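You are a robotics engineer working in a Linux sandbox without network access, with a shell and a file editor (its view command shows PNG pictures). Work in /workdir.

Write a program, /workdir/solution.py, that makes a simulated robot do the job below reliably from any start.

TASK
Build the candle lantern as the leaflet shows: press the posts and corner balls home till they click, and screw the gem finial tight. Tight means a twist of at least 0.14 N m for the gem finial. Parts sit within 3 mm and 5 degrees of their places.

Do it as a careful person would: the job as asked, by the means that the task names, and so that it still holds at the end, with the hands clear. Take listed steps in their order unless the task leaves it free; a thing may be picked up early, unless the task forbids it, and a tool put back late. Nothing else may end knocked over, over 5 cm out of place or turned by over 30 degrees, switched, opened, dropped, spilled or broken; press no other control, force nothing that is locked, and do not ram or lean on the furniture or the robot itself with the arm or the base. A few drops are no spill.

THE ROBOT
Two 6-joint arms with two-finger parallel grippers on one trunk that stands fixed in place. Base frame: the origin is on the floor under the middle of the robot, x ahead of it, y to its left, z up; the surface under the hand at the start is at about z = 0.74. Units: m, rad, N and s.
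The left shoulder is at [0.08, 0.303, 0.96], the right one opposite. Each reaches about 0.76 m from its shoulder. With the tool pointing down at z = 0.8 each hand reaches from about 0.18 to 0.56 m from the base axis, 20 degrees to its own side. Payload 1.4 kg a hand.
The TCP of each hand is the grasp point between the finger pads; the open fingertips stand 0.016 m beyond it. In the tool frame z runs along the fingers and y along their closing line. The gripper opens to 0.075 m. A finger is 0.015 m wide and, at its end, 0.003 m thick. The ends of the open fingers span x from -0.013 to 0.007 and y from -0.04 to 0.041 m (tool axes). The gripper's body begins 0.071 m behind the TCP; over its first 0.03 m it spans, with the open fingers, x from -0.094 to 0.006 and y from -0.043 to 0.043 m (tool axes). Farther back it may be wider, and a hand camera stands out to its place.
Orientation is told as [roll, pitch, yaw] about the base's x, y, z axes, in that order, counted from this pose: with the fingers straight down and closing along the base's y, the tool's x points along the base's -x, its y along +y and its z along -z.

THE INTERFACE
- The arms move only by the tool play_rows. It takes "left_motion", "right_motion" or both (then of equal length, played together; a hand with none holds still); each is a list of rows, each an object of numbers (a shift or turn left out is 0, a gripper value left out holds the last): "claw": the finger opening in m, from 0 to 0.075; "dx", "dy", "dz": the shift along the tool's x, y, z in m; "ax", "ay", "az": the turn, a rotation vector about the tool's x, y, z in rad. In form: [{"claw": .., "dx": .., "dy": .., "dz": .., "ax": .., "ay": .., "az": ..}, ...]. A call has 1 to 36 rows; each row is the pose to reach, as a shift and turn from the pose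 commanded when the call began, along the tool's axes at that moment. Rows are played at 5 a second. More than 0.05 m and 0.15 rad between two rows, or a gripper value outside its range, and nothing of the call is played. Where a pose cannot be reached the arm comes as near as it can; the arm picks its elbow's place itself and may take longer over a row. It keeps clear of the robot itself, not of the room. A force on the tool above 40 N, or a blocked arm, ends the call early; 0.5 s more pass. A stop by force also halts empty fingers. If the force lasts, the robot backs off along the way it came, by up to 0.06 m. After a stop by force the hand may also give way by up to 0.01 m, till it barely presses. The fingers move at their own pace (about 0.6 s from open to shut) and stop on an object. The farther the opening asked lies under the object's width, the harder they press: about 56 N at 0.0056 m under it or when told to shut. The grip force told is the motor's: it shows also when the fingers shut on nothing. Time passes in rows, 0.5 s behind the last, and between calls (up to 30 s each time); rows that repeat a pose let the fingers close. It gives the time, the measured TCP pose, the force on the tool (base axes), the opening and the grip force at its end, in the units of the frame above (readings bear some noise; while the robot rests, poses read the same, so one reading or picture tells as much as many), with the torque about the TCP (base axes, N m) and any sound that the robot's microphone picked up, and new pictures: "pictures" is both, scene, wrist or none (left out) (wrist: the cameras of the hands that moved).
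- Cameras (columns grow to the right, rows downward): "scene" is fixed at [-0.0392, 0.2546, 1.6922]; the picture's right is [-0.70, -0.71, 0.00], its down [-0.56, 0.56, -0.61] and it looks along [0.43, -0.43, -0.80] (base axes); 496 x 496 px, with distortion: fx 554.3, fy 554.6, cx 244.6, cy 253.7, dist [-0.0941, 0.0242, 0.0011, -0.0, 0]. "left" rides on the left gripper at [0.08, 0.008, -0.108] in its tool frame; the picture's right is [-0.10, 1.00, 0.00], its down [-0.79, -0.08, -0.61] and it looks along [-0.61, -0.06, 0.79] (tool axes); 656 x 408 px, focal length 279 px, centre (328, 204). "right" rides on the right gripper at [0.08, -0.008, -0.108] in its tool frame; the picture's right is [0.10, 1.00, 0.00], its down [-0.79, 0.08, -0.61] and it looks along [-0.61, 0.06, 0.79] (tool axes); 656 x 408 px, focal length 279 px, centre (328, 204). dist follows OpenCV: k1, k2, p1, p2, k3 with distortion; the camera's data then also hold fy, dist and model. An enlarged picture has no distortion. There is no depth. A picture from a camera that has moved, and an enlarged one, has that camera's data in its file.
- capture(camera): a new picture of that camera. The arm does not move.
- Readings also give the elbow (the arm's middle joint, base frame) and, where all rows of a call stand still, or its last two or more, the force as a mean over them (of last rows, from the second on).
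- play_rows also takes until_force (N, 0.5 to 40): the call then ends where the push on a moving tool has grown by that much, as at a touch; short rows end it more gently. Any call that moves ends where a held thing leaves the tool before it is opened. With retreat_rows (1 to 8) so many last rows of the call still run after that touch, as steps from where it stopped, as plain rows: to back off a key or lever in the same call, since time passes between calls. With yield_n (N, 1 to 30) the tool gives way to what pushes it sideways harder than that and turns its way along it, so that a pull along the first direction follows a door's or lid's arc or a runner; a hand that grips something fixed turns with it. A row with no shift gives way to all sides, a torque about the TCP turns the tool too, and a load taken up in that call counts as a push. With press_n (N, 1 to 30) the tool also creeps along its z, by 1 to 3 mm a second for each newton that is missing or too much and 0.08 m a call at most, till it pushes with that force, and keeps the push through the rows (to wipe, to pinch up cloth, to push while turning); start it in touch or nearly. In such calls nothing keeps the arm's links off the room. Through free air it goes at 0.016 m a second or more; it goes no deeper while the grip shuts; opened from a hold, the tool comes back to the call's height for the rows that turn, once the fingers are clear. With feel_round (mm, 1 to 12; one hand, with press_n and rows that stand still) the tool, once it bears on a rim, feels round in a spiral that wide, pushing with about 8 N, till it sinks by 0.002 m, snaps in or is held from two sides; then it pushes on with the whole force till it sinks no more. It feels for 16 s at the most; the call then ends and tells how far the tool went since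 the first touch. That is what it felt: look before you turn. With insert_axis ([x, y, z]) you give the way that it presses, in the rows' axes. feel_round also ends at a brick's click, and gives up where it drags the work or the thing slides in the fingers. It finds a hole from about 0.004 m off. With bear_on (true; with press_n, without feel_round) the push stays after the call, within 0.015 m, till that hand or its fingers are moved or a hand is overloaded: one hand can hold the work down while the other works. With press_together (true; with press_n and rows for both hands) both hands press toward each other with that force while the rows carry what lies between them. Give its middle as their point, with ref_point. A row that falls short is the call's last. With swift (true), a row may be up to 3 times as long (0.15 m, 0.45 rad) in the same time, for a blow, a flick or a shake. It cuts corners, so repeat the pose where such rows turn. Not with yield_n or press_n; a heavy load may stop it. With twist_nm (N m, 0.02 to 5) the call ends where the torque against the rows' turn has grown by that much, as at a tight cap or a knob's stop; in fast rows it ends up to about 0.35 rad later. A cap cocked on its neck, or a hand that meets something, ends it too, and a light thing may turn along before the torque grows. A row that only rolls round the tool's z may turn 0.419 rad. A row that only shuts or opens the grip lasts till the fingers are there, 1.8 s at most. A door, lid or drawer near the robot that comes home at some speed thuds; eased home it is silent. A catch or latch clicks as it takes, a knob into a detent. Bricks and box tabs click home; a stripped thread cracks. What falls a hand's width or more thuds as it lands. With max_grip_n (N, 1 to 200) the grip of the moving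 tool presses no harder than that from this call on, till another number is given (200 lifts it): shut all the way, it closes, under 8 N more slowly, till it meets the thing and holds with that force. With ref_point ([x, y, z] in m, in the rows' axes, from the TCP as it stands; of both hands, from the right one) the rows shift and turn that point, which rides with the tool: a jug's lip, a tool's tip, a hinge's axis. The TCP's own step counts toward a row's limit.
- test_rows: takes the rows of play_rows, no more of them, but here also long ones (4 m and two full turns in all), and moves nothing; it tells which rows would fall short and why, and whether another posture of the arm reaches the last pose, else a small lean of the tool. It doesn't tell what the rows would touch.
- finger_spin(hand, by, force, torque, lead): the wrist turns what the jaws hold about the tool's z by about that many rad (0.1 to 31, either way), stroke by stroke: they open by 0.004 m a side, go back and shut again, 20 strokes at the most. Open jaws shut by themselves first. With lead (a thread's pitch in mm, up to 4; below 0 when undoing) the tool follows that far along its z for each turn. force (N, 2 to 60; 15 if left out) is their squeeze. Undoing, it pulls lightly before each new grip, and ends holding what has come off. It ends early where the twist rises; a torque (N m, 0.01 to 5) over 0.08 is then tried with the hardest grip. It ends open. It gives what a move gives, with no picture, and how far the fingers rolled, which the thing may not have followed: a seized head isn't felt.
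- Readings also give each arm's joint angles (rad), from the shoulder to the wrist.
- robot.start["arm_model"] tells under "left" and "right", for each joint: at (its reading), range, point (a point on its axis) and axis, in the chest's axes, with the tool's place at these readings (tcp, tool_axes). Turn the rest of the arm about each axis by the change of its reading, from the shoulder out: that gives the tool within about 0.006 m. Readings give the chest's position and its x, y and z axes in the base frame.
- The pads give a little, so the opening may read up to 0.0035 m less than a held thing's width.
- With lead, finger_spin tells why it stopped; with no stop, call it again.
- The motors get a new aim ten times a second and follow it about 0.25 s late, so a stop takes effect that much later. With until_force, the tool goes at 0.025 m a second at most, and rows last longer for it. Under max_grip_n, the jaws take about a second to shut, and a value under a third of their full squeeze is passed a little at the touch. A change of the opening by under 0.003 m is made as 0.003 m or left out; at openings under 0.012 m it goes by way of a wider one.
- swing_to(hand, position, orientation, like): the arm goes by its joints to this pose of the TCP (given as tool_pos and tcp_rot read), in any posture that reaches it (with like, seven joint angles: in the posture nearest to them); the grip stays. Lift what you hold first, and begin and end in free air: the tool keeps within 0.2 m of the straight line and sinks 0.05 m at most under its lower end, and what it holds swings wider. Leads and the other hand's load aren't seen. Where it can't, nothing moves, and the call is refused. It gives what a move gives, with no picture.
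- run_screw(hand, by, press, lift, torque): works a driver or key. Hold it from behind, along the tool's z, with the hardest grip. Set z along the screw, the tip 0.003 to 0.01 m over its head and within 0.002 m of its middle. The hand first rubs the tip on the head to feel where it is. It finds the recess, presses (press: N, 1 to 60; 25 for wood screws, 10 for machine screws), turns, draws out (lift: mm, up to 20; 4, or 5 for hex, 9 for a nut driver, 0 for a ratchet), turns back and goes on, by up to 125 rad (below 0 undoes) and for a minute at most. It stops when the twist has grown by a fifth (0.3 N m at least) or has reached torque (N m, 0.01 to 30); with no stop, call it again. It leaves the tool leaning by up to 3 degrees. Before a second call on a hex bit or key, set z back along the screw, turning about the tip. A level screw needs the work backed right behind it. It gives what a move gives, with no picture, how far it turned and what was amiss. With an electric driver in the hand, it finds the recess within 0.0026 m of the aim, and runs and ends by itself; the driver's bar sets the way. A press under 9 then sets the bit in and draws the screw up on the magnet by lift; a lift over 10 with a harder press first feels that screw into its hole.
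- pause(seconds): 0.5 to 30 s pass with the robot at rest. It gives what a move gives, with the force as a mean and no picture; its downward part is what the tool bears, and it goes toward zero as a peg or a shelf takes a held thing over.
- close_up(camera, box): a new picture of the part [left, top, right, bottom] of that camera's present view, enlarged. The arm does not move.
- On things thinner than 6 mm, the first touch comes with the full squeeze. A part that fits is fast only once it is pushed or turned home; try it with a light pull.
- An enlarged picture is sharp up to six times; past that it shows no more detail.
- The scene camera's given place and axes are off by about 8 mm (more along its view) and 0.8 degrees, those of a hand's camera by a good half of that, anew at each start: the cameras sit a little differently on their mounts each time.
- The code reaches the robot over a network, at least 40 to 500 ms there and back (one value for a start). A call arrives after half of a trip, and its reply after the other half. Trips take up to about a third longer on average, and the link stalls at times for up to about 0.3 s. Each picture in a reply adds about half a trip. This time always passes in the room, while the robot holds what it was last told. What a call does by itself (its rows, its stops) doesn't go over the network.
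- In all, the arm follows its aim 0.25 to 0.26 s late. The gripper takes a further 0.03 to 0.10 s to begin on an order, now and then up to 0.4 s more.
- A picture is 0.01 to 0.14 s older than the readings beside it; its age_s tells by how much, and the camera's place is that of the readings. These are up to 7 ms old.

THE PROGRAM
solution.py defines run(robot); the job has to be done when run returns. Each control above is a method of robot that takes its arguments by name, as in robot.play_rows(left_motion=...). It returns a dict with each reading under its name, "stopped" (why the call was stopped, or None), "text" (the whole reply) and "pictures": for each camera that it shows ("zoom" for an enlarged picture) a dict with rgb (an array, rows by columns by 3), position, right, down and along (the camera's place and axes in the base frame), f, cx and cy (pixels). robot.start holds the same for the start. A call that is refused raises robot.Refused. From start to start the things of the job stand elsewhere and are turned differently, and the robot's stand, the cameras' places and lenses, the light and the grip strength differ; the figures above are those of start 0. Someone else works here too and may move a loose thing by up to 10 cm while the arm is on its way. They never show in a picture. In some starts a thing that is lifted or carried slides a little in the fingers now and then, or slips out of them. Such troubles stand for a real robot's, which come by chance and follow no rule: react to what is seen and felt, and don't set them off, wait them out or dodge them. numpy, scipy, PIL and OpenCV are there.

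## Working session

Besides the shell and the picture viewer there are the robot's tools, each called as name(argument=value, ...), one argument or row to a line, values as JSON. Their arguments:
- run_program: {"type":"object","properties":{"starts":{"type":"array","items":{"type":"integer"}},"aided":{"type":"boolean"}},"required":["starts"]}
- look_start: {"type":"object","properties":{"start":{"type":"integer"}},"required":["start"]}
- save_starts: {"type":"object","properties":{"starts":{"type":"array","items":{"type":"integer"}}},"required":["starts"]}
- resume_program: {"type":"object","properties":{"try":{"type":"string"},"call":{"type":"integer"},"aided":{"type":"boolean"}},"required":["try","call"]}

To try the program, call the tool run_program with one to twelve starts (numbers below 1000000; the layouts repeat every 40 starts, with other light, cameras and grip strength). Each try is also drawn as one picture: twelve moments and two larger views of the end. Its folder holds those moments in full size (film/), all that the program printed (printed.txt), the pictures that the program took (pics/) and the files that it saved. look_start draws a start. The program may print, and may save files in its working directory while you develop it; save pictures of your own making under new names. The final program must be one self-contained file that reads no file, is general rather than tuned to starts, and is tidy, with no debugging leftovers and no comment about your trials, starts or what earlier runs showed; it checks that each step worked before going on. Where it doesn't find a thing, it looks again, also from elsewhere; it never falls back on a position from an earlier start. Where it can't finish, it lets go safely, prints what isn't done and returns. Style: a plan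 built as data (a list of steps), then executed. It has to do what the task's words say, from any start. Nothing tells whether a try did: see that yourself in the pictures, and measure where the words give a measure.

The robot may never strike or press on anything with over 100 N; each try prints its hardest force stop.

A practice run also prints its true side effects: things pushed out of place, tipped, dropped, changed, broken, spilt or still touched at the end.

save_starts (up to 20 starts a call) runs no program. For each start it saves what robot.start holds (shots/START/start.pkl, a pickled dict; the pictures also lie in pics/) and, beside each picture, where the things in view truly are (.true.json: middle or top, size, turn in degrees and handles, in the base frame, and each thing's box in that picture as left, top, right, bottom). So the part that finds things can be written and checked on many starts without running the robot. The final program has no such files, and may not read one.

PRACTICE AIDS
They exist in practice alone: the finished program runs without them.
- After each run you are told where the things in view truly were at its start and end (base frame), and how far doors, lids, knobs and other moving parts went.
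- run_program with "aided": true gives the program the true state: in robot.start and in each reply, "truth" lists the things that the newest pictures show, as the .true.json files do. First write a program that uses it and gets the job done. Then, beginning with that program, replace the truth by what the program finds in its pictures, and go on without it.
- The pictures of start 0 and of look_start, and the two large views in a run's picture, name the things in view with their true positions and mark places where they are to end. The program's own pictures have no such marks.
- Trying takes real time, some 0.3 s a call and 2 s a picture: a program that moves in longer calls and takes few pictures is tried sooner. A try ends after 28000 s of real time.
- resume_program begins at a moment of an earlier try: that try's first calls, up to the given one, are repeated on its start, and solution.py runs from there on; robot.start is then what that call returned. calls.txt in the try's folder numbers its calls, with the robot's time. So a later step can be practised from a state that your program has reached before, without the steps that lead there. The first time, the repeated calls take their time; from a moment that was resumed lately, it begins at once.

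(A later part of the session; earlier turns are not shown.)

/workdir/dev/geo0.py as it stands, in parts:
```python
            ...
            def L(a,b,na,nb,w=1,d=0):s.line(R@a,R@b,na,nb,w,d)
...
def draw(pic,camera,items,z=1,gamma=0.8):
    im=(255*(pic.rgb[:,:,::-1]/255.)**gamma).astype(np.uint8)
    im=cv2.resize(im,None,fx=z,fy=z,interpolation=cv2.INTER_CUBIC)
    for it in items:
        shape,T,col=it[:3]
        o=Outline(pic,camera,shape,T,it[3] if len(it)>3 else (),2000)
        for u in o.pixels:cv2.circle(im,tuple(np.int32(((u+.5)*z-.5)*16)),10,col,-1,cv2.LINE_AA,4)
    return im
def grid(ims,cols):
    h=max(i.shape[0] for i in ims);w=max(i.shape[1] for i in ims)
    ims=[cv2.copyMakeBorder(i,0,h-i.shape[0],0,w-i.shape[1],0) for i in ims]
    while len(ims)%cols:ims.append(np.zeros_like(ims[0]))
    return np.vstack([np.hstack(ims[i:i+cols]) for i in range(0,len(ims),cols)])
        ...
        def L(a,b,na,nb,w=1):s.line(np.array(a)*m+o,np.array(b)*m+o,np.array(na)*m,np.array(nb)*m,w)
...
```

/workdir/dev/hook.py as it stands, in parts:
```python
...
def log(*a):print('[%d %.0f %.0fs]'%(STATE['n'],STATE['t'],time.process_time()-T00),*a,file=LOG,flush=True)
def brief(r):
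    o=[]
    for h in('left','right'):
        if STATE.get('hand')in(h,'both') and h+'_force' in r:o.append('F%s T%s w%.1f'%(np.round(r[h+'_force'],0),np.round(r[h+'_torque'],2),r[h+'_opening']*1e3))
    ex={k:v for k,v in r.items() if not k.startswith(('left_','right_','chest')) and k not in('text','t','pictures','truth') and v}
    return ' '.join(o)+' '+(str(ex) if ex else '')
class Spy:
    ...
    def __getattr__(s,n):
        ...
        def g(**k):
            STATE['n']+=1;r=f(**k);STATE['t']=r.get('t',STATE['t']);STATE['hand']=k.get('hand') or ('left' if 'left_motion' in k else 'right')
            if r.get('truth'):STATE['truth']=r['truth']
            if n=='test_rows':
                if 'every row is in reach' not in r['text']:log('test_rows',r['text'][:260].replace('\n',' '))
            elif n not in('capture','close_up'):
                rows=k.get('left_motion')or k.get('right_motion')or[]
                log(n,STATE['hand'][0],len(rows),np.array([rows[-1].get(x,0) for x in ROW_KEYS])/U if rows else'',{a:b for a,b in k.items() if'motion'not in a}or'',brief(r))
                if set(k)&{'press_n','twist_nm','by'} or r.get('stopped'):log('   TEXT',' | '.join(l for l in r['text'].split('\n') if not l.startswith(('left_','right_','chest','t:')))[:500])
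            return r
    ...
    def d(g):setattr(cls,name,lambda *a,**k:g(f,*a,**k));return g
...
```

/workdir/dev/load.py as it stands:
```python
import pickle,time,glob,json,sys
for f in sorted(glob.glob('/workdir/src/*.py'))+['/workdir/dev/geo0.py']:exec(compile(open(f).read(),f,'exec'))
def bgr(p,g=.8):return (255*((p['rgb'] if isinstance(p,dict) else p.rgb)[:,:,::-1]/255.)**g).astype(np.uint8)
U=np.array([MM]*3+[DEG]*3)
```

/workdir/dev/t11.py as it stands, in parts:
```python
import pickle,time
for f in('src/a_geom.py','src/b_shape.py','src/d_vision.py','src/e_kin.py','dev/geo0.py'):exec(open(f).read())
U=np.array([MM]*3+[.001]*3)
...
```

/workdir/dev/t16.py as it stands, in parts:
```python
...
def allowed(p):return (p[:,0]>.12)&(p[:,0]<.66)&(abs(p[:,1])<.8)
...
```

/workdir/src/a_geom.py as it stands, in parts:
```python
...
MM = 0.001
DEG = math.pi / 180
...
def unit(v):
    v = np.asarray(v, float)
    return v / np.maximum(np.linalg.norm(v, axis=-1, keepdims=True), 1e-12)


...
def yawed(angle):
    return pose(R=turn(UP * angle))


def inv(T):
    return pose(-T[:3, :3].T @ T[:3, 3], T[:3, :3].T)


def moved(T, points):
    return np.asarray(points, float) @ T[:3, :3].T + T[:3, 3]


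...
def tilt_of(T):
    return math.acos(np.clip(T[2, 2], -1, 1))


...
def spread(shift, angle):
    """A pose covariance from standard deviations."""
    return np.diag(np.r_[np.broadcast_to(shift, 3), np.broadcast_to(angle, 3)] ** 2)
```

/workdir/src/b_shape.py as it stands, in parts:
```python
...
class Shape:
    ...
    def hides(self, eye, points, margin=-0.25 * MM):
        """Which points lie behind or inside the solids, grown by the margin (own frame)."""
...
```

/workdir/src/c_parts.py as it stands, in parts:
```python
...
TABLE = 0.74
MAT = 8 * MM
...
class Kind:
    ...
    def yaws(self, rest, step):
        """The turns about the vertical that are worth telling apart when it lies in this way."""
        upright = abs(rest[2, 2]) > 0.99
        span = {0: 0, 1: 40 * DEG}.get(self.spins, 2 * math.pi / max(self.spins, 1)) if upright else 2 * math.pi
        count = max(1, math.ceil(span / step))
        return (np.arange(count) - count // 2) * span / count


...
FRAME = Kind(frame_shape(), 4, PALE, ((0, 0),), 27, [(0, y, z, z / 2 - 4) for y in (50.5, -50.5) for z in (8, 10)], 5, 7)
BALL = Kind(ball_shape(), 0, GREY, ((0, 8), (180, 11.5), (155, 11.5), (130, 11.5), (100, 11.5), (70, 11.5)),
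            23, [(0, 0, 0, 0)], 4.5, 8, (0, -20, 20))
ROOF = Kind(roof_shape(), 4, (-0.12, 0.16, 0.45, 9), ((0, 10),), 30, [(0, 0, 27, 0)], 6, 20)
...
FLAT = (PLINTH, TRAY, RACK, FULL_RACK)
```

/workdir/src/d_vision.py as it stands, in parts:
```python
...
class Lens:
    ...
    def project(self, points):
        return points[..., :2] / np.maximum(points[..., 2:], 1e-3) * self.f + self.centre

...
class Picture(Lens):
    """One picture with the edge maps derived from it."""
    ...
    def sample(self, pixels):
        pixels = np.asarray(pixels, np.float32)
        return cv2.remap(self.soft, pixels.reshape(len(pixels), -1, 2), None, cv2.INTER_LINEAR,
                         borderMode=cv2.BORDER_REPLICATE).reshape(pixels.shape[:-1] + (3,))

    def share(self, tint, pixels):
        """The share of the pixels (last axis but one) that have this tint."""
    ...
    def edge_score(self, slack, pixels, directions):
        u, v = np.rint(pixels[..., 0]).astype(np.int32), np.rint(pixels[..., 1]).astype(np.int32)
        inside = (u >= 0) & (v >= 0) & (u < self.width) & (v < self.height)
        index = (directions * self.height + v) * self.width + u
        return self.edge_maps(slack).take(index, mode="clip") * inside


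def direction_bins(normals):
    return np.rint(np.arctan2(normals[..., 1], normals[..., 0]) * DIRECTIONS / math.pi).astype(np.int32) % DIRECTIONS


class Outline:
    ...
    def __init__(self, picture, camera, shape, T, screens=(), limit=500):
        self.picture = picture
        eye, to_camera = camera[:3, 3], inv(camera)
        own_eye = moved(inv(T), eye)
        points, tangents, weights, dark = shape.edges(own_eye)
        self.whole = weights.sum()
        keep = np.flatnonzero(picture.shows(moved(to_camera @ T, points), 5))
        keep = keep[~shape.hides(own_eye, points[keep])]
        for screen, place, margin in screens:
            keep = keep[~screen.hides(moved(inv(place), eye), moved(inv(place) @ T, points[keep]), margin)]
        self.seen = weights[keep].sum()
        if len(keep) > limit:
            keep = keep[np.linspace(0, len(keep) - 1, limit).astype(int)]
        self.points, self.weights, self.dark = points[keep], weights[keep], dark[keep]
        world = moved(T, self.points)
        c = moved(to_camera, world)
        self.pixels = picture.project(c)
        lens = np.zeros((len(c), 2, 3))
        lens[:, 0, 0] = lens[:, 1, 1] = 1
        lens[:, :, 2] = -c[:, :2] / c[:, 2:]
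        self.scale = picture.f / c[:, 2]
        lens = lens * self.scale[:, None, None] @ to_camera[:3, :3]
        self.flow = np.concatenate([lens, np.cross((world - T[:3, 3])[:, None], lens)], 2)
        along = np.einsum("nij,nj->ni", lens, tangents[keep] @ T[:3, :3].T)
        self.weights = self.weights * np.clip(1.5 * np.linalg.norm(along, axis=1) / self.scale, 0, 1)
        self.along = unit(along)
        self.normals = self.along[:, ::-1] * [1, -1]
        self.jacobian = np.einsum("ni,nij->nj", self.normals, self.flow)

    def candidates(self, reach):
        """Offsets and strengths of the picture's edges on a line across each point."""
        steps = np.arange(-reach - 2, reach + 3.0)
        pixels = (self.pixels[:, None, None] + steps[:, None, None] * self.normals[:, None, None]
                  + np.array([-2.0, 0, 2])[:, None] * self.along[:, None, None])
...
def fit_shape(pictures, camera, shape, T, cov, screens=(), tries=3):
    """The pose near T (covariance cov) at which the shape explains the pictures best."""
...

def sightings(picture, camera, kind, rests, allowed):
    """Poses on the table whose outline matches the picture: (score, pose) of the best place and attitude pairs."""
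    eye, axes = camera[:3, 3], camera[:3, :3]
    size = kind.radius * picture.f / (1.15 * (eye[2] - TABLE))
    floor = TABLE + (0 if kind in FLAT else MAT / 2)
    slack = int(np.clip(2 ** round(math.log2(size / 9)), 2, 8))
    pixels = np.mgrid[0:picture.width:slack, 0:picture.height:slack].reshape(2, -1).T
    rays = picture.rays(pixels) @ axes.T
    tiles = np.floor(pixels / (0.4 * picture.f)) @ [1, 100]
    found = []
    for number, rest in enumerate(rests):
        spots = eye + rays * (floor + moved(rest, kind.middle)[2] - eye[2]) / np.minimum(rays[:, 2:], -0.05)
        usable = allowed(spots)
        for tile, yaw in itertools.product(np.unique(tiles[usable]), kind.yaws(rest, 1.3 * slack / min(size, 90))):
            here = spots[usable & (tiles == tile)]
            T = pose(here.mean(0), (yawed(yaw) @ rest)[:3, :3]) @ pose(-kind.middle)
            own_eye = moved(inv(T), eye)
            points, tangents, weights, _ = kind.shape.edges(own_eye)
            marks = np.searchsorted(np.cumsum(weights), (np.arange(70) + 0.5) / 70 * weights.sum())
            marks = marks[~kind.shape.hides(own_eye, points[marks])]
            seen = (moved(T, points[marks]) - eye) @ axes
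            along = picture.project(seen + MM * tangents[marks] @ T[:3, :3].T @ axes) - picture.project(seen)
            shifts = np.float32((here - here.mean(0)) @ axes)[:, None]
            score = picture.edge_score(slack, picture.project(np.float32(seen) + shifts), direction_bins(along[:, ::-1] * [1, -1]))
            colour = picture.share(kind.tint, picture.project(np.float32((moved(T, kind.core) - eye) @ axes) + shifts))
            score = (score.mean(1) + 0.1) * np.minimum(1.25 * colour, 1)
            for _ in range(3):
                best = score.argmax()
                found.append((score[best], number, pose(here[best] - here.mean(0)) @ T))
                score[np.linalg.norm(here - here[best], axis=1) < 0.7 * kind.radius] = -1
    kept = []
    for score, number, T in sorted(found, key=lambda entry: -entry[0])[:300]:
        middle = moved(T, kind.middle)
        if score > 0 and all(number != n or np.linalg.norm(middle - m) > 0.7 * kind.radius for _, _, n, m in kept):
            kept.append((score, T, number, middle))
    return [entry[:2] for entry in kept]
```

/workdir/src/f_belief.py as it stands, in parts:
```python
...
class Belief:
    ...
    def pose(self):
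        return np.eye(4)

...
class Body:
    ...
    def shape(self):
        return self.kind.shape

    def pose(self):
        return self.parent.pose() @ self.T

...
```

```bash
cd /workdir && cut -c1-170 runs/013_start3/log.txt | head -120
```

```text
[1 1 0s] play_rows r 2 [0. 0. 0. 0. 0. 0.]  F[ 1. -0. -0.] T[ 0.02  0.02 -0.04] w14.0 {"right joints allow a turn about the tool's z of": [2.094, -2.269]}
[2 1 0s]   measure r right True sup 0.84 seen 1.00 surp 2 moved [ 3.6 -0.8  2.7 -0.4 -0.3 -0.2] z2.6
[3 3 0s] play_rows l 2 [0. 0. 0. 0. 0. 0.]  F[ 0.  1. -1.] T[ 0.03  0.01 -0.01] w14.0 {"left joints allow a turn about the tool's z of": [2.967, -1.047]}
[4 3 1s]   measure l left True sup 0.79 seen 1.00 surp 2 moved [-0.1  2.6 -2.5  0.   0.3 -0.4] z2.6
[6 9 1s] play_rows l 20 [ 42.8  544.77 -47.84  -2.02  -1.3  -51.73]  F[4. 3. 2.] T[0.04 0.05 0.07] w14.0 {"left joints allow a turn about the tool's z of": [2.094, -2.094
[7 11 2s] play_rows r 6 [-56.04 129.44 -28.76  -1.64   1.74  25.45]  F[-3. -1. -2.] T[-0.01 -0.03  0.07] w14.0 {"right joints allow a turn about the tool's z of": [1.222,
[9 11 3s]   examine plinth sup 0.70 seen 0.89 col 1.00 [ 0.37 -0.1   0.75] tilt 2/0
[9 11 4s]   examine rack sup 0.52 seen 0.45 col 0.75 [0.35 0.13 0.81] tilt 1/0
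[10 11 5s]   examine frame sup 0.90 seen 0.88 col 0.93 [ 0.38 -0.3   0.76] tilt 0/0
[11 11 6s]   examine roof sup 0.86 seen 0.82 col 1.00 [ 0.45 -0.48  0.78] tilt 0/0
[12 11 18s]   examine cup sup 0.87 seen 1.00 col 0.97 [ 0.24 -0.29  0.76] tilt 1/0
[13 11 22s]   examine candle sup 0.80 seen 0.97 col 0.87 [ 0.23 -0.38  0.78] tilt 1/0
[14 11 24s]   examine finial sup 0.75 seen 0.94 col 0.93 [ 0.21 -0.46  0.76] tilt 1/0
[15 11 24s]   examine ball 1 sup 0.85 seen 0.94 col 1.00 [ 0.37 -0.41  0.75] tilt 80/70
[16 11 25s]   examine ball 2 sup 0.79 seen 0.95 col 1.00 [ 0.29 -0.42  0.75] tilt 84/70
[17 11 26s]   examine ball 3 sup 0.81 seen 0.94 col 1.00 [ 0.34 -0.47  0.75] tilt 81/70
[18 11 27s]   examine ball 4 sup 0.26 seen 0.82 col 0.97 [ 0.63 -0.05  0.76] tilt 126/130
[20 40 27s] play_rows r 7 [ -84.76 -163.5    14.13    0.38   -8.73   15.48]  F[ 2. -0.  1.] T[-0.01  0.04 -0.02] w14.0 {"right joints allow a turn about the tool's z of":
[21 40 27s]   measure r plinth True sup 0.62 seen 0.17 surp 1 moved [ 4.3 -2.  -0.3  0.1  0.1 -0.2] z1.0
[21 40 28s]   examine rack sup 0.08 seen 0.51 col 0.67 [ 0.37 -0.35  0.81] tilt 1/0
[23 45 28s] play_rows r 11 [211.77 223.09 -32.33  -0.76  24.     0.03]  F[-4. -2. -1.] T[-0.05 -0.06  0.  ] w14.0 {"right joints allow a turn about the tool's z of": [0.6
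[24 45 29s]   measure r plinth True sup 0.51 seen 0.75 surp 1 moved [ 1.  -0.1 -0.3  0.2 -0.1 -0.1] z1.0
[24 45 30s]   examine rack sup 0.45 seen 0.76 col 0.93 [0.35 0.13 0.8 ] tilt 0/0
[24 45 30s]   examine rack sup 0.08 seen 0.40 col 0.69 [ 0.41 -0.36  0.81] tilt 0/0
[26 51 31s] play_rows r 12 [-262.96 -217.68  -78.27    4.82  -23.76  -40.3 ]  F[ 0. -0.  1.] T[ 0.09 -0.01  0.03] w14.0 {"right joints allow a turn about the tool's z of"
[27 51 31s]   measure r plinth True sup 0.58 seen 0.77 surp 1 moved [-0.6 -1.5 -1.2 -0.1 -0.  -0. ] z1.0
[28 51 33s]   examine ball 4 sup 0.39 seen 0.94 col 0.87 [ 0.64 -0.02  0.74] tilt 124/130
[29 51 34s]   examine ball 4 sup 0.32 seen 0.24 col 1.00 [ 0.58 -0.29  0.76] tilt 100/100
[31 57 34s] play_rows r 9 [ 139.79 -181.73  -51.8     5.24    4.42   51.39]  F[-4.  4. -3.] T[ 0.   -0.09  0.06] w14.0 {"right joints allow a turn about the tool's z of":
[32 61 34s] play_rows l 14 [ 149.15 -235.27   16.1     2.56   -0.79   83.84]  F[-0.  1.  0.] T[ 0.01  0.01 -0.03] w14.0 {"left joints allow a turn about the tool's z of":
[33 61 34s]   measure l plinth True sup 0.44 seen 0.84 surp 4 moved [ 3.3 -7.1  3.7 -1.5 -1.4 -1.7] z1.0
[33 61 36s]   examine rack sup 0.44 seen 0.64 col 0.78 [0.35 0.13 0.81] tilt 1/0
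[35 66 36s] play_rows l 14 [214.75 183.95 -20.39  -2.92  -1.57 -81.62]  F[-0. -0. -1.] T[-0.01 -0.01 -0.03] w14.0 {"left joints allow a turn about the tool's z of": [2.09
[36 68 36s] play_rows r 7 [-102.19  139.6    25.11   -0.68   -8.29    2.56]  F[-3.  2. -2.] T[ 0.   -0.01  0.05] w14.0 {"right joints allow a turn about the tool's z of":
[37 68 36s]   measure r plinth None sup 0.00 seen 0.00 surp -1 moved [ 0.  0. -0.  0.  0.  0.] z1.0
[39 72 37s] play_rows r 7 [  91.25 -142.14  -40.03    1.26    8.71   -2.44]  F[ 1. -0. -2.] T[-0.07 -0.01  0.  ] w14.0 {"right joints allow a turn about the tool's z of":
[40 75 37s] play_rows l 12 [ 162.86 -294.07   17.36    3.82   -3.94    7.37]  F[ 4. -1.  2.] T[ 0.03  0.06 -0.03] w14.0 {"left joints allow a turn about the tool's z of":
[41 75 37s]   measure l plinth None sup 0.00 seen 0.00 surp -1 moved [-0.  0.  0.  0. -0. -0.] z1.0
[42 75 39s]   examine ball 4 sup 0.47 seen 0.82 col 1.00 [0.64 0.03 0.75] tilt 79/70
[43 75 40s]   examine ball 4 sup 0.56 seen 0.95 col 1.00 [0.64 0.04 0.76] tilt 142/130
[45 81 40s] play_rows l 12 [-123.34  311.45  -28.5    -3.77    3.91   -8.04]  F[ 0. -3. -2.] T[0.1  0.01 0.05] w14.0 {"left joints allow a turn about the tool's z of": [2
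[46 85 40s] play_rows r 14 [156.46 372.84   6.82 -10.83  -8.08 -69.8 ]  F[-1. -0. -0.] T[-0.01  0.03  0.03] w14.0 {"right joints allow a turn about the tool's z of": [2.0
[47 85 40s]   measure r plinth True sup 0.66 seen 0.48 surp 1 moved [-1.3 -0.4 -1.8 -0.   0.2  0.1] z1.0
[47 85 41s]   examine rack sup 0.48 seen 0.50 col 0.55 [0.35 0.13 0.81] tilt 0/0
[49 89 41s] play_rows r 12 [ 262.82 -185.83  -48.35    1.89   22.59   -7.97]  F[-2.  3. -1.] T[-0.08 -0.02 -0.07] w14.0 {"right joints allow a turn about the tool's z of"
[50 89 42s]   measure r plinth True sup 0.56 seen 0.44 surp 1 moved [ 2.4  0.5  0.7  0.  -0.3 -0. ] z1.0
[50 89 43s]   examine rack sup 0.44 seen 0.57 col 0.53 [0.35 0.12 0.81] tilt 0/0
[52 94 43s] play_rows r 13 [ 52.52 -79.3  -21.99  -5.83  -9.97  78.15]  F[ 2. -3.  1.] T[0.   0.01 0.  ] w14.0 {"right joints allow a turn about the tool's z of": [2.094,
[53 98 43s] play_rows l 16 [  63.36 -106.2    23.69   -3.96    6.86   96.53]  F[2. 1. 0.] T[0.01 0.01 0.03] w14.0 {"left joints allow a turn about the tool's z of": [0.87
[54 98 43s]   measure l plinth None sup 0.60 seen 0.06 surp -1 moved [ 0.  0.  0. -0. -0. -0.] z1.0
[54 98 44s]   examine rack sup 0.54 seen 0.21 col 0.72 [0.35 0.14 0.81] tilt 1/0
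[54 98 45s]   examine rack sup 0.19 seen 0.19 col 0.58 [ 0.38 -0.03  0.8 ] tilt 1/0
[56 104 45s] play_rows l 16 [115.21  51.33 -13.43   3.53  -6.71 -96.03]  F[-3. -5. -4.] T[0.07 0.   0.01] w14.0 {"left joints allow a turn about the tool's z of": [2.094,
[57 109 45s] play_rows r 21 [459.45 346.06  -3.55  -2.47   6.58 -38.94]  F[-3. -6. -3.] T[ 0.01 -0.03  0.04] w14.0 {"right joints allow a turn about the tool's z of": [0.
[58 109 45s]   measure r plinth True sup 0.55 seen 0.74 surp 0 moved [ 0.2  0.3 -0.6  0.   0.1  0. ] z1.0
[58 109 46s]   examine rack sup 0.45 seen 0.58 col 0.92 [0.35 0.13 0.81] tilt 1/0
[60 116 46s] play_rows r 20 [-287.08 -497.88  -35.14  -19.94    1.85  119.01]  F[-1.  1.  0.] T[-0.04 -0.01 -0.01] w14.0 {"right joints allow a turn about the tool's z of
[61 116 46s]   measure r plinth None sup 0.00 seen 0.00 surp -1 moved [-0.  0.  0. -0.  0. -0.] z1.0
[63 120 47s] play_rows r 14 [-113.12  -96.31  -59.89   11.2   -13.2   -80.77]  F[ 4. -4.  3.] T[ 0.01  0.02 -0.09] w14.0 {"right joints allow a turn about the tool's z of
[64 123 47s] play_rows l 12 [  96.85 -328.24   19.12    6.16   -4.87   26.69]  F[1. 0. 1.] T[-0.05  0.03 -0.05] w14.0 {"left joints allow a turn about the tool's z of": [
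[65 123 48s]   measure l plinth None sup 0.00 seen 0.00 surp -1 moved [ 0. -0.  0. -0.  0.  0.] z1.0
[67 128 48s] play_rows l 12 [ 60.61 332.65 -52.35  -6.09   5.27 -27.16]  F[4. 4. 3.] T[0.09 0.01 0.03] w14.0 {"left joints allow a turn about the tool's z of": [2.094, -2
[68 131 48s] play_rows r 15 [171.26 381.22  26.19  -2.55  -7.54  -5.93]  F[-4. -2. -2.] T[ 0.03 -0.01  0.08] w14.0 {"right joints allow a turn about the tool's z of": [0.
[69 131 49s]   measure r plinth None sup 0.66 seen 0.12 surp -1 moved [ 0.  0.  0. -0.  0. -0.] z1.0
[71 136 49s] play_rows r 15 [-134.58 -394.99  -24.4     2.75    7.03    5.47]  F[ 2. -2.  1.] T[-0.04  0.   -0.01] w14.0 {"right joints allow a turn about the tool's z of
[72 140 50s] play_rows l 17 [-82.14 -70.44   7.96 -11.22   8.46 107.77]  F[ 1.  0. -0.] T[-0.07  0.    0.07] w14.0 {"left joints allow a turn about the tool's z of": [0.3
[73 140 50s]   measure l plinth None sup 0.00 seen 0.00 surp -1 moved [-0. -0.  0. -0.  0. -0.] z1.0
[73 140 51s]   examine rack sup 0.48 seen 0.15 col 0.75 [0.35 0.13 0.8 ] tilt 0/0
[75 145 51s] play_rows l 11 [-290.34  -37.18  -44.63    3.32  -21.3   -32.57]  F[-3.  1. -1.] T[ 0.02 -0.03 -0.08] w14.0 {"left joints allow a turn about the tool's z of"
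[76 145 51s]   measure l plinth True sup 0.47 seen 0.57 surp 4 moved [-1.5 -3.  -5.7 -0.4  0.5 -0.2] z1.0
[76 145 52s]   examine rack sup 0.49 seen 0.50 col 0.82 [0.35 0.13 0.81] tilt 1/0
[76 145 52s] Traceback (most recent call last):
  File "solution.py", line 1457, in run
    S.search(list(S.bodies.values()))
    ~~~~~~~~^^^^^^^^^^^^^^^^^^^^^^^^^
  File "solution.py", line 1378, in search
    raise Trouble("cannot find the " + ", ".join(body.name for body in wanted if not body.parent))
<run_path>.Trouble: cannot find the rack, tray, post 1, post 2, post 3, post 4, mirror, pane 1, pane 2, pane 3

[76 145 52s]     plinth room [ 364.9 -103.8  753. ] yaw 31 tilt 0
[76 145 52s]     frame room [ 378.9 -296.4  760.6] yaw -14 tilt 0
[76 145 52s]     roof room [ 452.3 -472.7  776. ] yaw 1 tilt 0
[76 145 52s]     cup room [ 236.6 -286.   760.4] yaw 0 tilt 1
[76 145 52s]     candle room [ 230.2 -381.6  785.1] yaw 0 tilt 1
[76 145 52s]     finial room [ 210.  -463.1  760.3] yaw -22 tilt 0
[76 145 52s]     ball 1 room [ 369.7 -406.3  756.6] yaw 135 tilt 80
[76 145 52s]     ball 2 room [ 294.9 -420.8  757. ] yaw 79 tilt 84
[76 145 52s]     ball 3 room [ 338.5 -465.   756.7] yaw 132 tilt 82
[76 145 52s]     ball 4 room [633.1  46.9 758.3] yaw 151 tilt 141
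[76 145 52s] CHECKPOINT survey
```

```bash
cd /workdir && cat > dev/ov.py <<'E'
import sys,glob,cv2,numpy as np
# ov.py RUN cols scale prefixes...
run=glob.glob('/workdir/runs/%03d_*%s'%(int(sys.argv[1].split(':')[0]),'start'+sys.argv[1].split(':')[1] if ':' in sys.argv[1] else ''))[0];cols=int(sys.argv[2]);z=float(sys.argv[3]);ims=[]
for a in sys.argv[4:]:
    n,_,name=a.partition('_')
    fs=sorted(glob.glob(f'{run}/o/{int(n):04d}_{name}*.jpg')) if n.isdigit() else sorted(glob.glob(f'{run}/{a}'))
    ims+=[cv2.resize(cv2.imread(f),None,fx=z,fy=z,interpolation=cv2.INTER_AREA) for f in fs]
h=max(i.shape[0] for i in ims);w=max(i.shape[1] for i in ims);ims=[cv2.copyMakeBorder(i,0,h-i.shape[0],0,w-i.shape[1],0) for i in ims]
while len(ims)%cols:ims.append(ims[0]*0)
cv2.imwrite('/workdir/tmp/a.png',np.vstack([np.hstack(ims[i:i+cols]) for i in range(0,len(ims),cols)]))
E
sed -i "s/if not k.startswith(('left_','right_','chest')) and/if not k.startswith(('left','right','chest')) and/; s/l.startswith(('left_','right_','chest','t:'))/l.startswith(('left','right','chest','t:'))/" dev/hook.py
python dev/ov.py 13 3 1 9 14 15 17 24_rack 33 43 58_rack; ls runs/013_start3/pics | head -12
```

```text
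000_left.json
000_left.png
000_right.json
000_right.png
000_scene.json
000_scene.png
002_zoom.json
002_zoom.png
004_zoom.json
004_zoom.png
009_right.json
009_right.png
```

View /workdir/tmp/a.png

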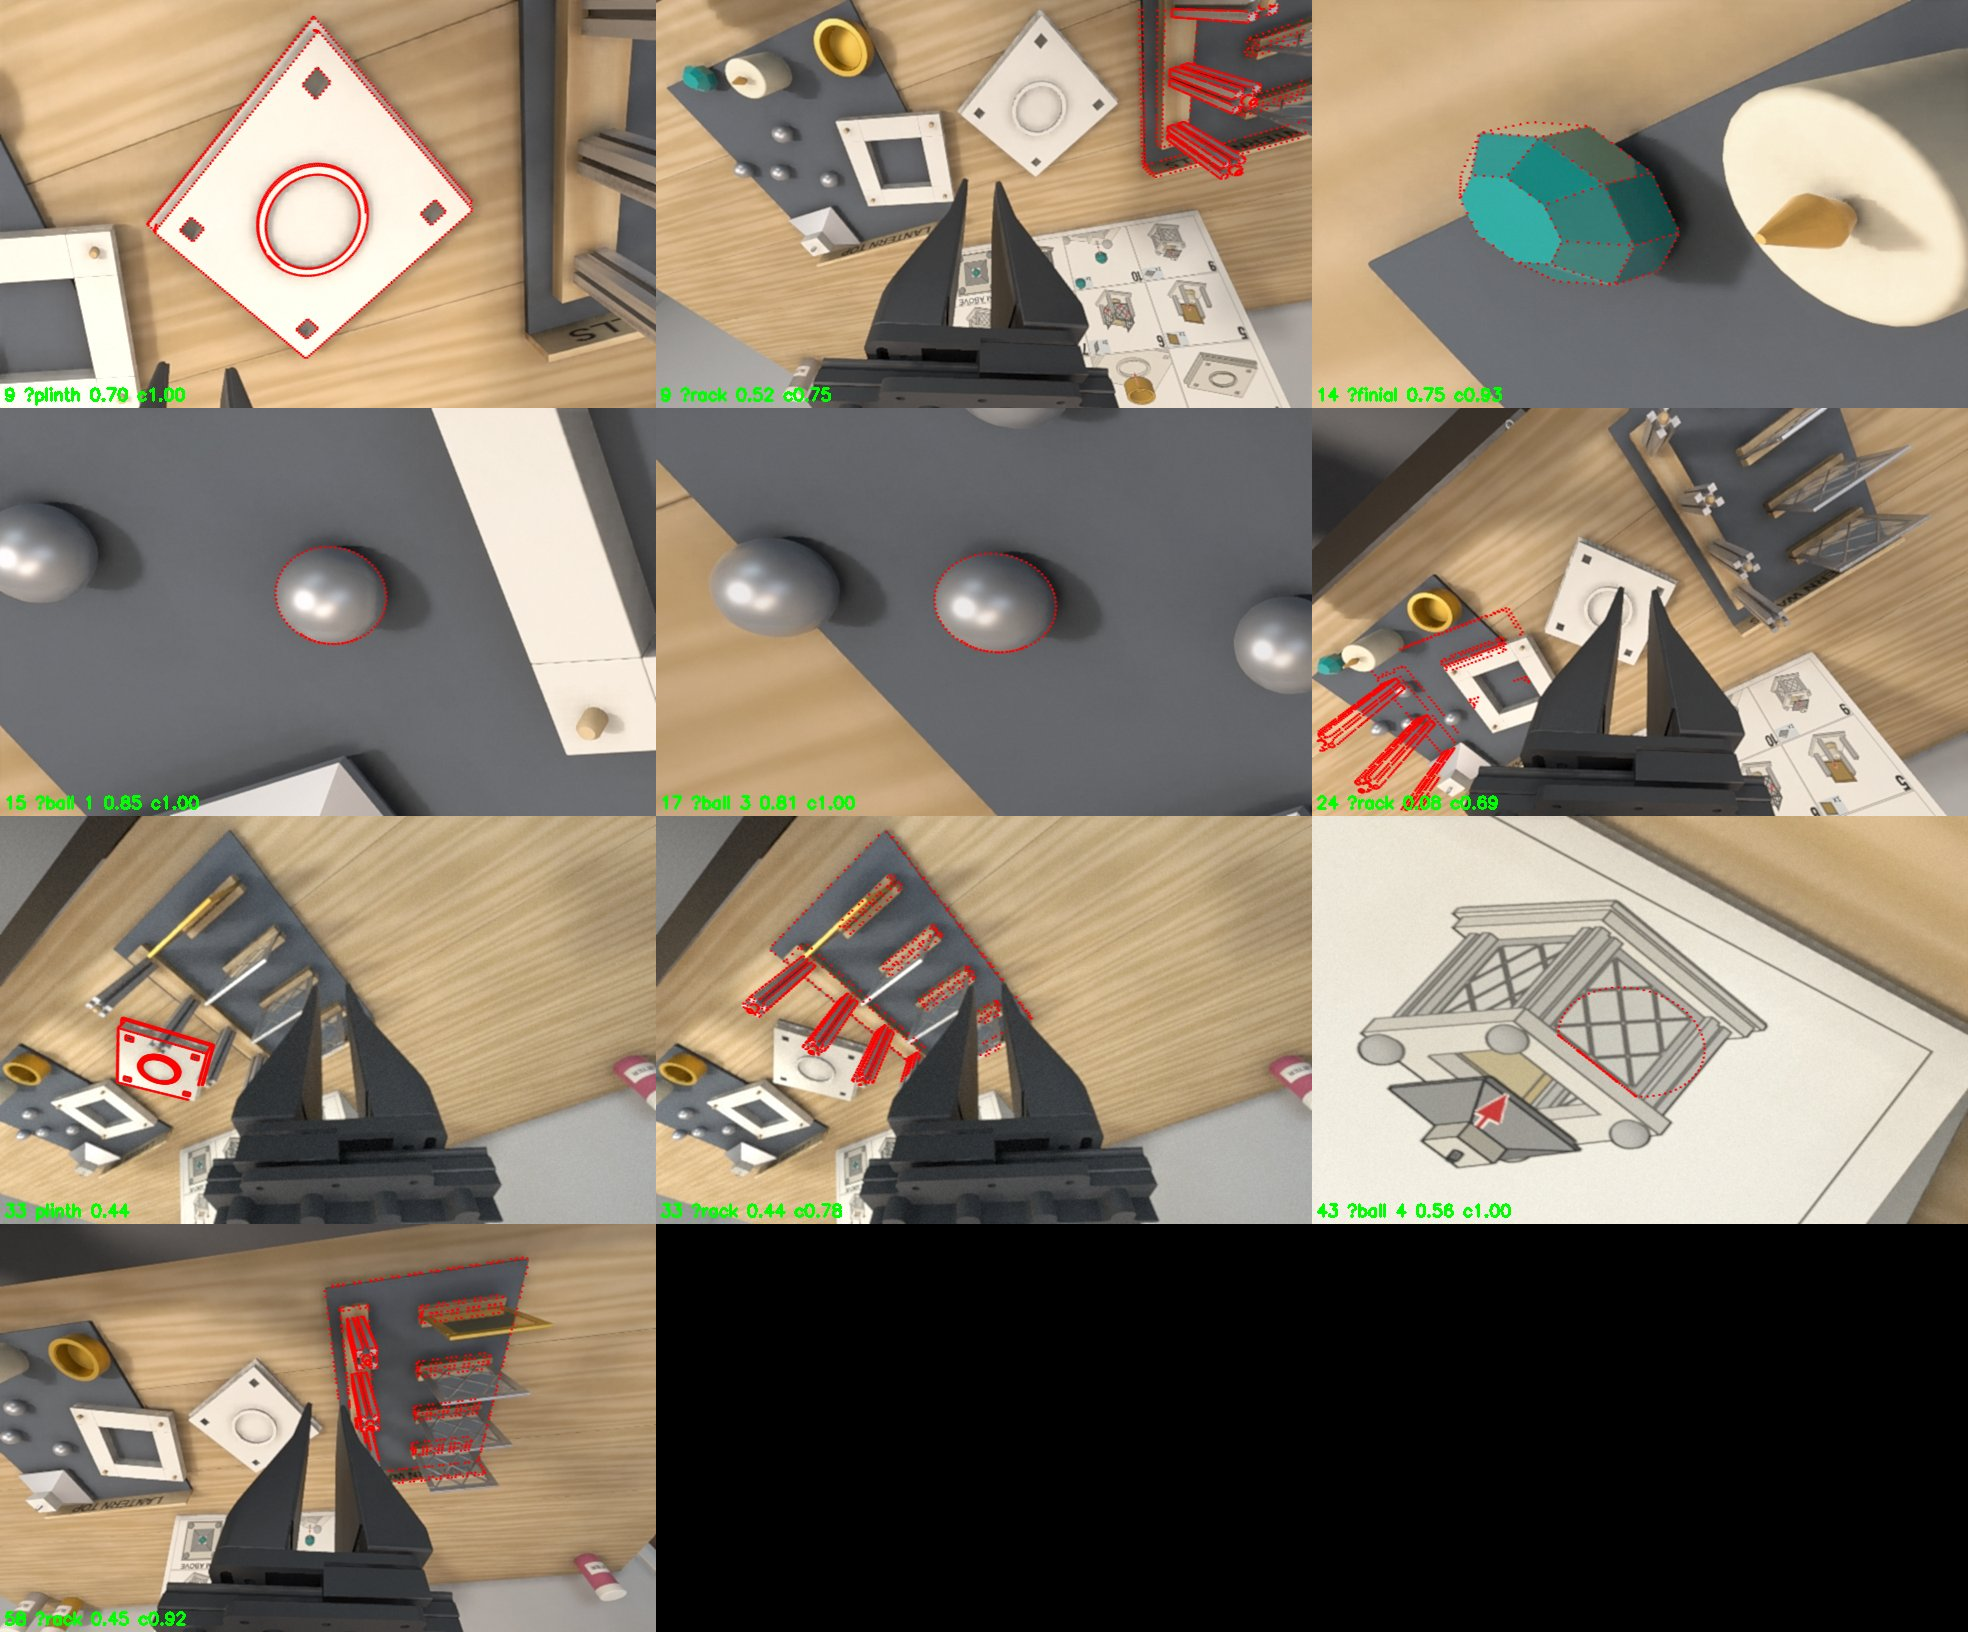

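```bash
cd /workdir && python - <<'E'
p='src/d_vision.py';s=open(p).read()
s=s.replace('''        self.seen = weights[keep].sum()
        if len(keep) > limit:
''','''        self.seen = weights[keep].sum()
        everywhere = picture.project(moved(to_camera @ T, points[keep])).astype(np.float32)
        if len(keep) > limit:
''')
s=s.replace('''        self.jacobian = np.einsum("ni,nij->nj", self.normals, self.flow)
''','''        self.jacobian = np.einsum("ni,nij->nj", self.normals, self.flow)
        aside, ahead = (np.abs(np.float32(way) @ everywhere.T - np.float32((way * self.pixels).sum(1))[:, None])
                        for way in (self.normals, self.along))
        crowded = ((aside > 0.6) & (aside < 3) & (ahead < 0.5 * shape.spacing * MM * self.scale[:, None])).any(1)
        self.weights = self.weights * np.where(crowded, 0.25, 1)
''')
s=s.replace('''        usable = allowed(spots)
''','''        core = picture.project((moved(rest, kind.core[:8] - kind.middle) - rest[:3, 3] + spots[:, None] - eye) @ axes)
        usable = allowed(spots) & (picture.share(kind.tint, core) > 0.3)
''')
s+='''

def ball_attitudes(picture, camera, T):
    """The two likeliest poses of a ball at T that turn its hole towards the camera, if any do."""
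    view = inv(camera) @ T
    steps = np.arange(3000) + 0.5
    ways = np.c_[np.cos(2.4 * steps), np.sin(2.4 * steps), 1 - steps / 1500]
    ways[:, :2] *= np.sqrt(1 - ways[:, 2:] ** 2)
    ways = ways[ways @ unit(view[:3, 3]) < -0.25]
    first = unit(np.cross(ways, (0.6, 0.8, 0)))
    angles = np.linspace(0, 2 * math.pi, 20, endpoint=False)[:, None, None]
    ring = (np.cos(angles) * first + np.sin(angles) * np.cross(ways, first)).transpose(1, 0, 2)
    hole, lip, flat, rim = (picture.project(view[:3, 3] + (8 * ways[:, None] + radius * ring) * MM)
                            for radius in (2, 3.7, 6.2, 8.26))
    slack = 4 if picture.f / view[2, 3] > 3 / MM else 2
    edges = sum(picture.edge_score(slack, circle, direction_bins(
        (np.roll(circle, 1, 1) - np.roll(circle, -1, 1))[..., ::-1] * [1, -1])).mean(1) for circle in (lip, rim)) / 2
    inside, around = (picture.sample(circle).mean(2) for circle in (hole, flat))
    contrast = np.abs(around.mean(1) - inside.mean(1)) / (around.mean(1) + inside.mean(1) + 10)
    score, found = edges + np.minimum(contrast, 0.25) - around.std(1) / around.mean(1), []
    while len(found) < 2 and score.max() > 0.35:
        way = ways[score.argmax()]
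        swing = Rotation.align_vectors([-camera[:3, :3] @ way], [T[:3, 2]])[0]
        found.append(pose(T[:3, 3], swing.as_matrix() @ T[:3, :3]))
        score[ways @ way > 0.97] = 0
    return found
'''
open(p,'w').write(s)
p='src/c_parts.py';s=open(p).read()
s=s.replace('''((0, 8), (180, 11.5), (155, 11.5), (130, 11.5), (100, 11.5), (70, 11.5)),
            23,''','((0, 9),), 23,')
open(p,'w').write(s)
E
cat >> dev/load.py <<'E'
def runpic(run,name):
    f=glob.glob('/workdir/runs/%03d_*%s/pics/%s*.json'%(run[0],'start%d'%run[1],name))
    f=[x for x in f if 'true' not in x][0];d=json.load(open(f));d['rgb']=cv2.imread(f[:-5]+'.png')[:,:,::-1];return d
E
cat runs/013_start3/pics/009_right.json; ls runs/013_start3/pics | grep png | tr '\n' ' '; head -12 runs/013_start3/calls.txt
```

```text
{"position": [0.2609, -0.1306, 1.1009], "right": [0.3383, 0.9406, 0.0301], "down": [0.754, -0.29, 0.5895], "along": [0.5632, -0.1767, -0.8072], "f": 279.2, "cx": 328.0, "cy": 204.0, "age_s": 0.045}000_left.png 000_right.png 000_scene.png 002_zoom.png 004_zoom.png 009_right.png 010_zoom.png 011_zoom.png 013_zoom.png 014_zoom.png 016_zoom.png 017_zoom.png 018_zoom.png 020_zoom.png 021_zoom.png 022_zoom.png 026_right.png 029_right.png 033_right.png 034_zoom.png 035_zoom.png 041_left.png 046_right.png 051_left.png 052_zoom.png 053_zoom.png 059_right.png 062_right.png 068_left.png 073_right.png 077_right.png 083_left.png 088_right.png 093_left.png 096_left.png 1 1.4 s play_rows
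2 1.6 s close_up
3 3.4 s play_rows
4 3.5 s close_up
5 4.5 s test_rows
6 9.3 s play_rows
7 11.2 s play_rows
8 11.3 s capture
9 12.1 s close_up
10 14.4 s close_up
11 16.2 s close_up
12 28.4 s close_up
```

```bash
cd /workdir && python - <<'E'
p='src/d_vision.py';s=open(p).read()
a=s.index('def sightings');b=s.index('def ball_attitudes')
s=s[:a]+'''def sightings(picture, camera, kind, rests, allowed):
    """(score, pose) of the best places on the table at which the picture shows such a thing, for each way to lie."""
    eye, axes = camera[:3, 3], camera[:3, :3]
    size = kind.radius * picture.f / (1.15 * (eye[2] - TABLE))
    slack = int(np.clip(2 ** round(math.log2(size / 9)), 1, 8))
    floor = TABLE + (0 if kind in FLAT else MAT / 2)
    pixels = np.mgrid[0:picture.width:slack, 0:picture.height:slack].reshape(2, -1).T
    rays, tiles = picture.rays(pixels) @ axes.T, np.floor(pixels / (0.4 * picture.f)) @ [1, 100]
    found = []
    for number, rest in enumerate(rests):
        spots = eye + rays * (floor + moved(rest, kind.middle)[2] - eye[2]) / np.minimum(rays[:, 2:], -0.05)
        usable = allowed(spots)
        for tile in np.unique(tiles[usable]):
            here = spots[usable & (tiles == tile)]
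            shifts = np.float32((here - here.mean(0)) @ axes)[:, None]
            for yaw in kind.yaws(rest, 1.3 * slack / min(size, 90)):
                T = pose(here.mean(0), (yawed(yaw) @ rest)[:3, :3]) @ pose(-kind.middle)
                score = placings(picture, inv(camera) @ T, kind, shifts, slack)
                for _ in range(3):
                    best = score.argmax()
                    found.append((score[best], number, pose(here[best] - here.mean(0)) @ T))
                    score[np.linalg.norm(here - here[best], axis=1) < 0.7 * kind.radius] = 0
    kept = []
    for score, number, T in sorted(found, key=lambda entry: -entry[0])[:300]:
        middle = moved(T, kind.middle)
        if score > 0 and all(number != n or np.linalg.norm(middle - m) > 0.7 * kind.radius for _, _, n, m in kept):
            kept.append((score, T, number, middle))
    return [entry[:2] for entry in kept]


def placings(picture, view, kind, shifts, slack):
    """How well edges and colour match a thing at this pose in the camera's frame, for each of the shifts."""
    core, score = np.float32(moved(view, kind.core)), np.zeros(len(shifts))
    likely = picture.share(kind.tint, picture.project(core[::4] + shifts)) > 0.3
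    if likely.any():
        eye = inv(view)[:3, 3]
        points, tangents, weights, _ = kind.shape.edges(eye)
        marks = np.searchsorted(np.cumsum(weights), (np.arange(60) + 0.5) / 60 * weights.sum())
        marks = marks[~kind.shape.hides(eye, points[marks])]
        seen = np.float32(moved(view, points[marks]))
        along = picture.project(seen + MM * tangents[marks] @ view[:3, :3].T) - picture.project(seen)
        edges = picture.edge_score(slack, picture.project(seen + shifts[likely]), direction_bins(along[:, ::-1] * [1, -1]))
        colour = picture.share(kind.tint, picture.project(core + shifts[likely]))
        score[likely] = (edges.mean(1) + 0.1) * np.minimum(1.25 * colour, 1)
    return score


'''+s[b:]
open(p,'w').write(s)
E
cat > dev/t19.py <<'E'
exec(open('/workdir/dev/load.py').read())
def allowed(p):return (p[:,0]>.12)&(p[:,0]<.52)&(p[:,1]>-.8)&(p[:,1]<-.37)
for n in('009','026','029','033'):
    pic=Picture(runpic((13,3),n));t0=time.time()
    S=sightings(pic,pic.read_pose,BALL,BALL.rests,allowed)[:7]
    print(n,'%.1fs'%(time.time()-t0),[('%.2f'%s,tuple(np.int32(T[:2,3]*1e3).tolist())) for s,T in S])
ims=[]
for st,n in((0,10),(0,11),(10,11),(12,14),(14,11),(14,10)):
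    D=pickle.load(open(f'runs/011_start{st}/log.pkl','rb'));L=[e for e in D['log'] if e['tag']=='view'];pic=Picture(L[n]['pic'],np.percentile(D['start']['pictures']['right']['rgb'].mean(2),75));cam=pic.read_pose
    items=[];o=[]
    for s,T in sightings(pic,cam,BALL,BALL.rests,lambda p:p[:,0]<.5)[:6]:
        f=fit_shape([pic],cam,BALL.shape,T,spread([2*MM,2*MM,10*MM],1*DEG));A=ball_attitudes(pic,cam,f.T)
        g=[fit_shape([pic],cam,BALL.shape,T,spread(.5*MM,4*DEG)) for T in A]
        o.append('%.2f/%.2f'%(s,f.support)+''.join('(%.2f %d)'%(x.support,tilt_of(x.T)/DEG) for x in g))
        if f.support>.5:items.append((BALL.shape,max(g+[f],key=lambda x:x.evidence).T,(0,0,255)))
    print(st,n,o);ims.append(draw(pic,cam,items))
cv2.imwrite('tmp/a.png',grid(ims,3))
E
python dev/t19.py
```

```text
009 0.3s [('0.61', (385, -399)), ('0.50', (247, -406)), ('0.49', (481, -508)), ('0.49', (309, -411)), ('0.45', (352, -456)), ('0.45', (233, -398)), ('0.42', (494, -508))]
026 0.3s [('0.76', (396, -418)), ('0.70', (317, -430)), ('0.57', (362, -477)), ('0.43', (343, -511)), ('0.43', (454, -376)), ('0.42', (341, -522)), ('0.40', (365, -466))]
029 0.2s [('0.51', (237, -411)), ('0.51', (224, -408)), ('0.46', (375, -393)), ('0.43', (322, -483)), ('0.40', (478, -504)), ('0.39', (464, -509)), ('0.35', (376, -403))]
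033 0.3s [('0.79', (398, -411)), ('0.51', (364, -469)), ('0.41', (512, -502)), ('0.34', (511, -493)), ('0.34', (501, -492)), ('0.31', (490, -502)), ('0.30', (456, -370))]
0 10 ['0.84/0.88(0.52 164)(0.56 176)', '0.80/0.83(0.48 163)(0.49 160)', '0.64/0.66(0.41 165)(0.41 167)', '0.64/0.61(0.62 142)(0.61 143)', '0.44/0.28(0.27 109)', '0.42/0.24']
0 11 ['0.85/0.86(0.50 164)(0.49 164)', '0.81/0.86(0.51 163)(0.50 161)', '0.67/0.64(0.63 142)(0.62 143)', '0.65/0.67(0.41 166)(0.44 144)', '0.44/0.29(0.29 118)', '0.43/0.25']
10 11 ['0.88/0.93(0.56 163)(0.56 165)', '0.85/0.88(0.55 164)(0.54 166)', '0.85/0.88', '0.85/0.96', '0.42/0.25', '0.40/0.22']
12 14 ['0.45/0.28', '0.41/0.25', '0.40/0.36', '0.36/0.24', '0.36/0.19', '0.35/0.28']
14 11 ['0.78/0.46(0.37 159)(0.35 152)', '0.60/0.34(0.38 165)(0.36 168)', '0.46/0.32(0.38 164)(0.37 167)', '0.37/0.30', '0.36/0.32', '0.34/0.35(0.31 157)(0.31 145)']
14 10 ['0.41/0.27', '0.38/0.28', '0.36/0.26', '0.35/0.25', '0.34/0.20', '0.30/0.19']
```

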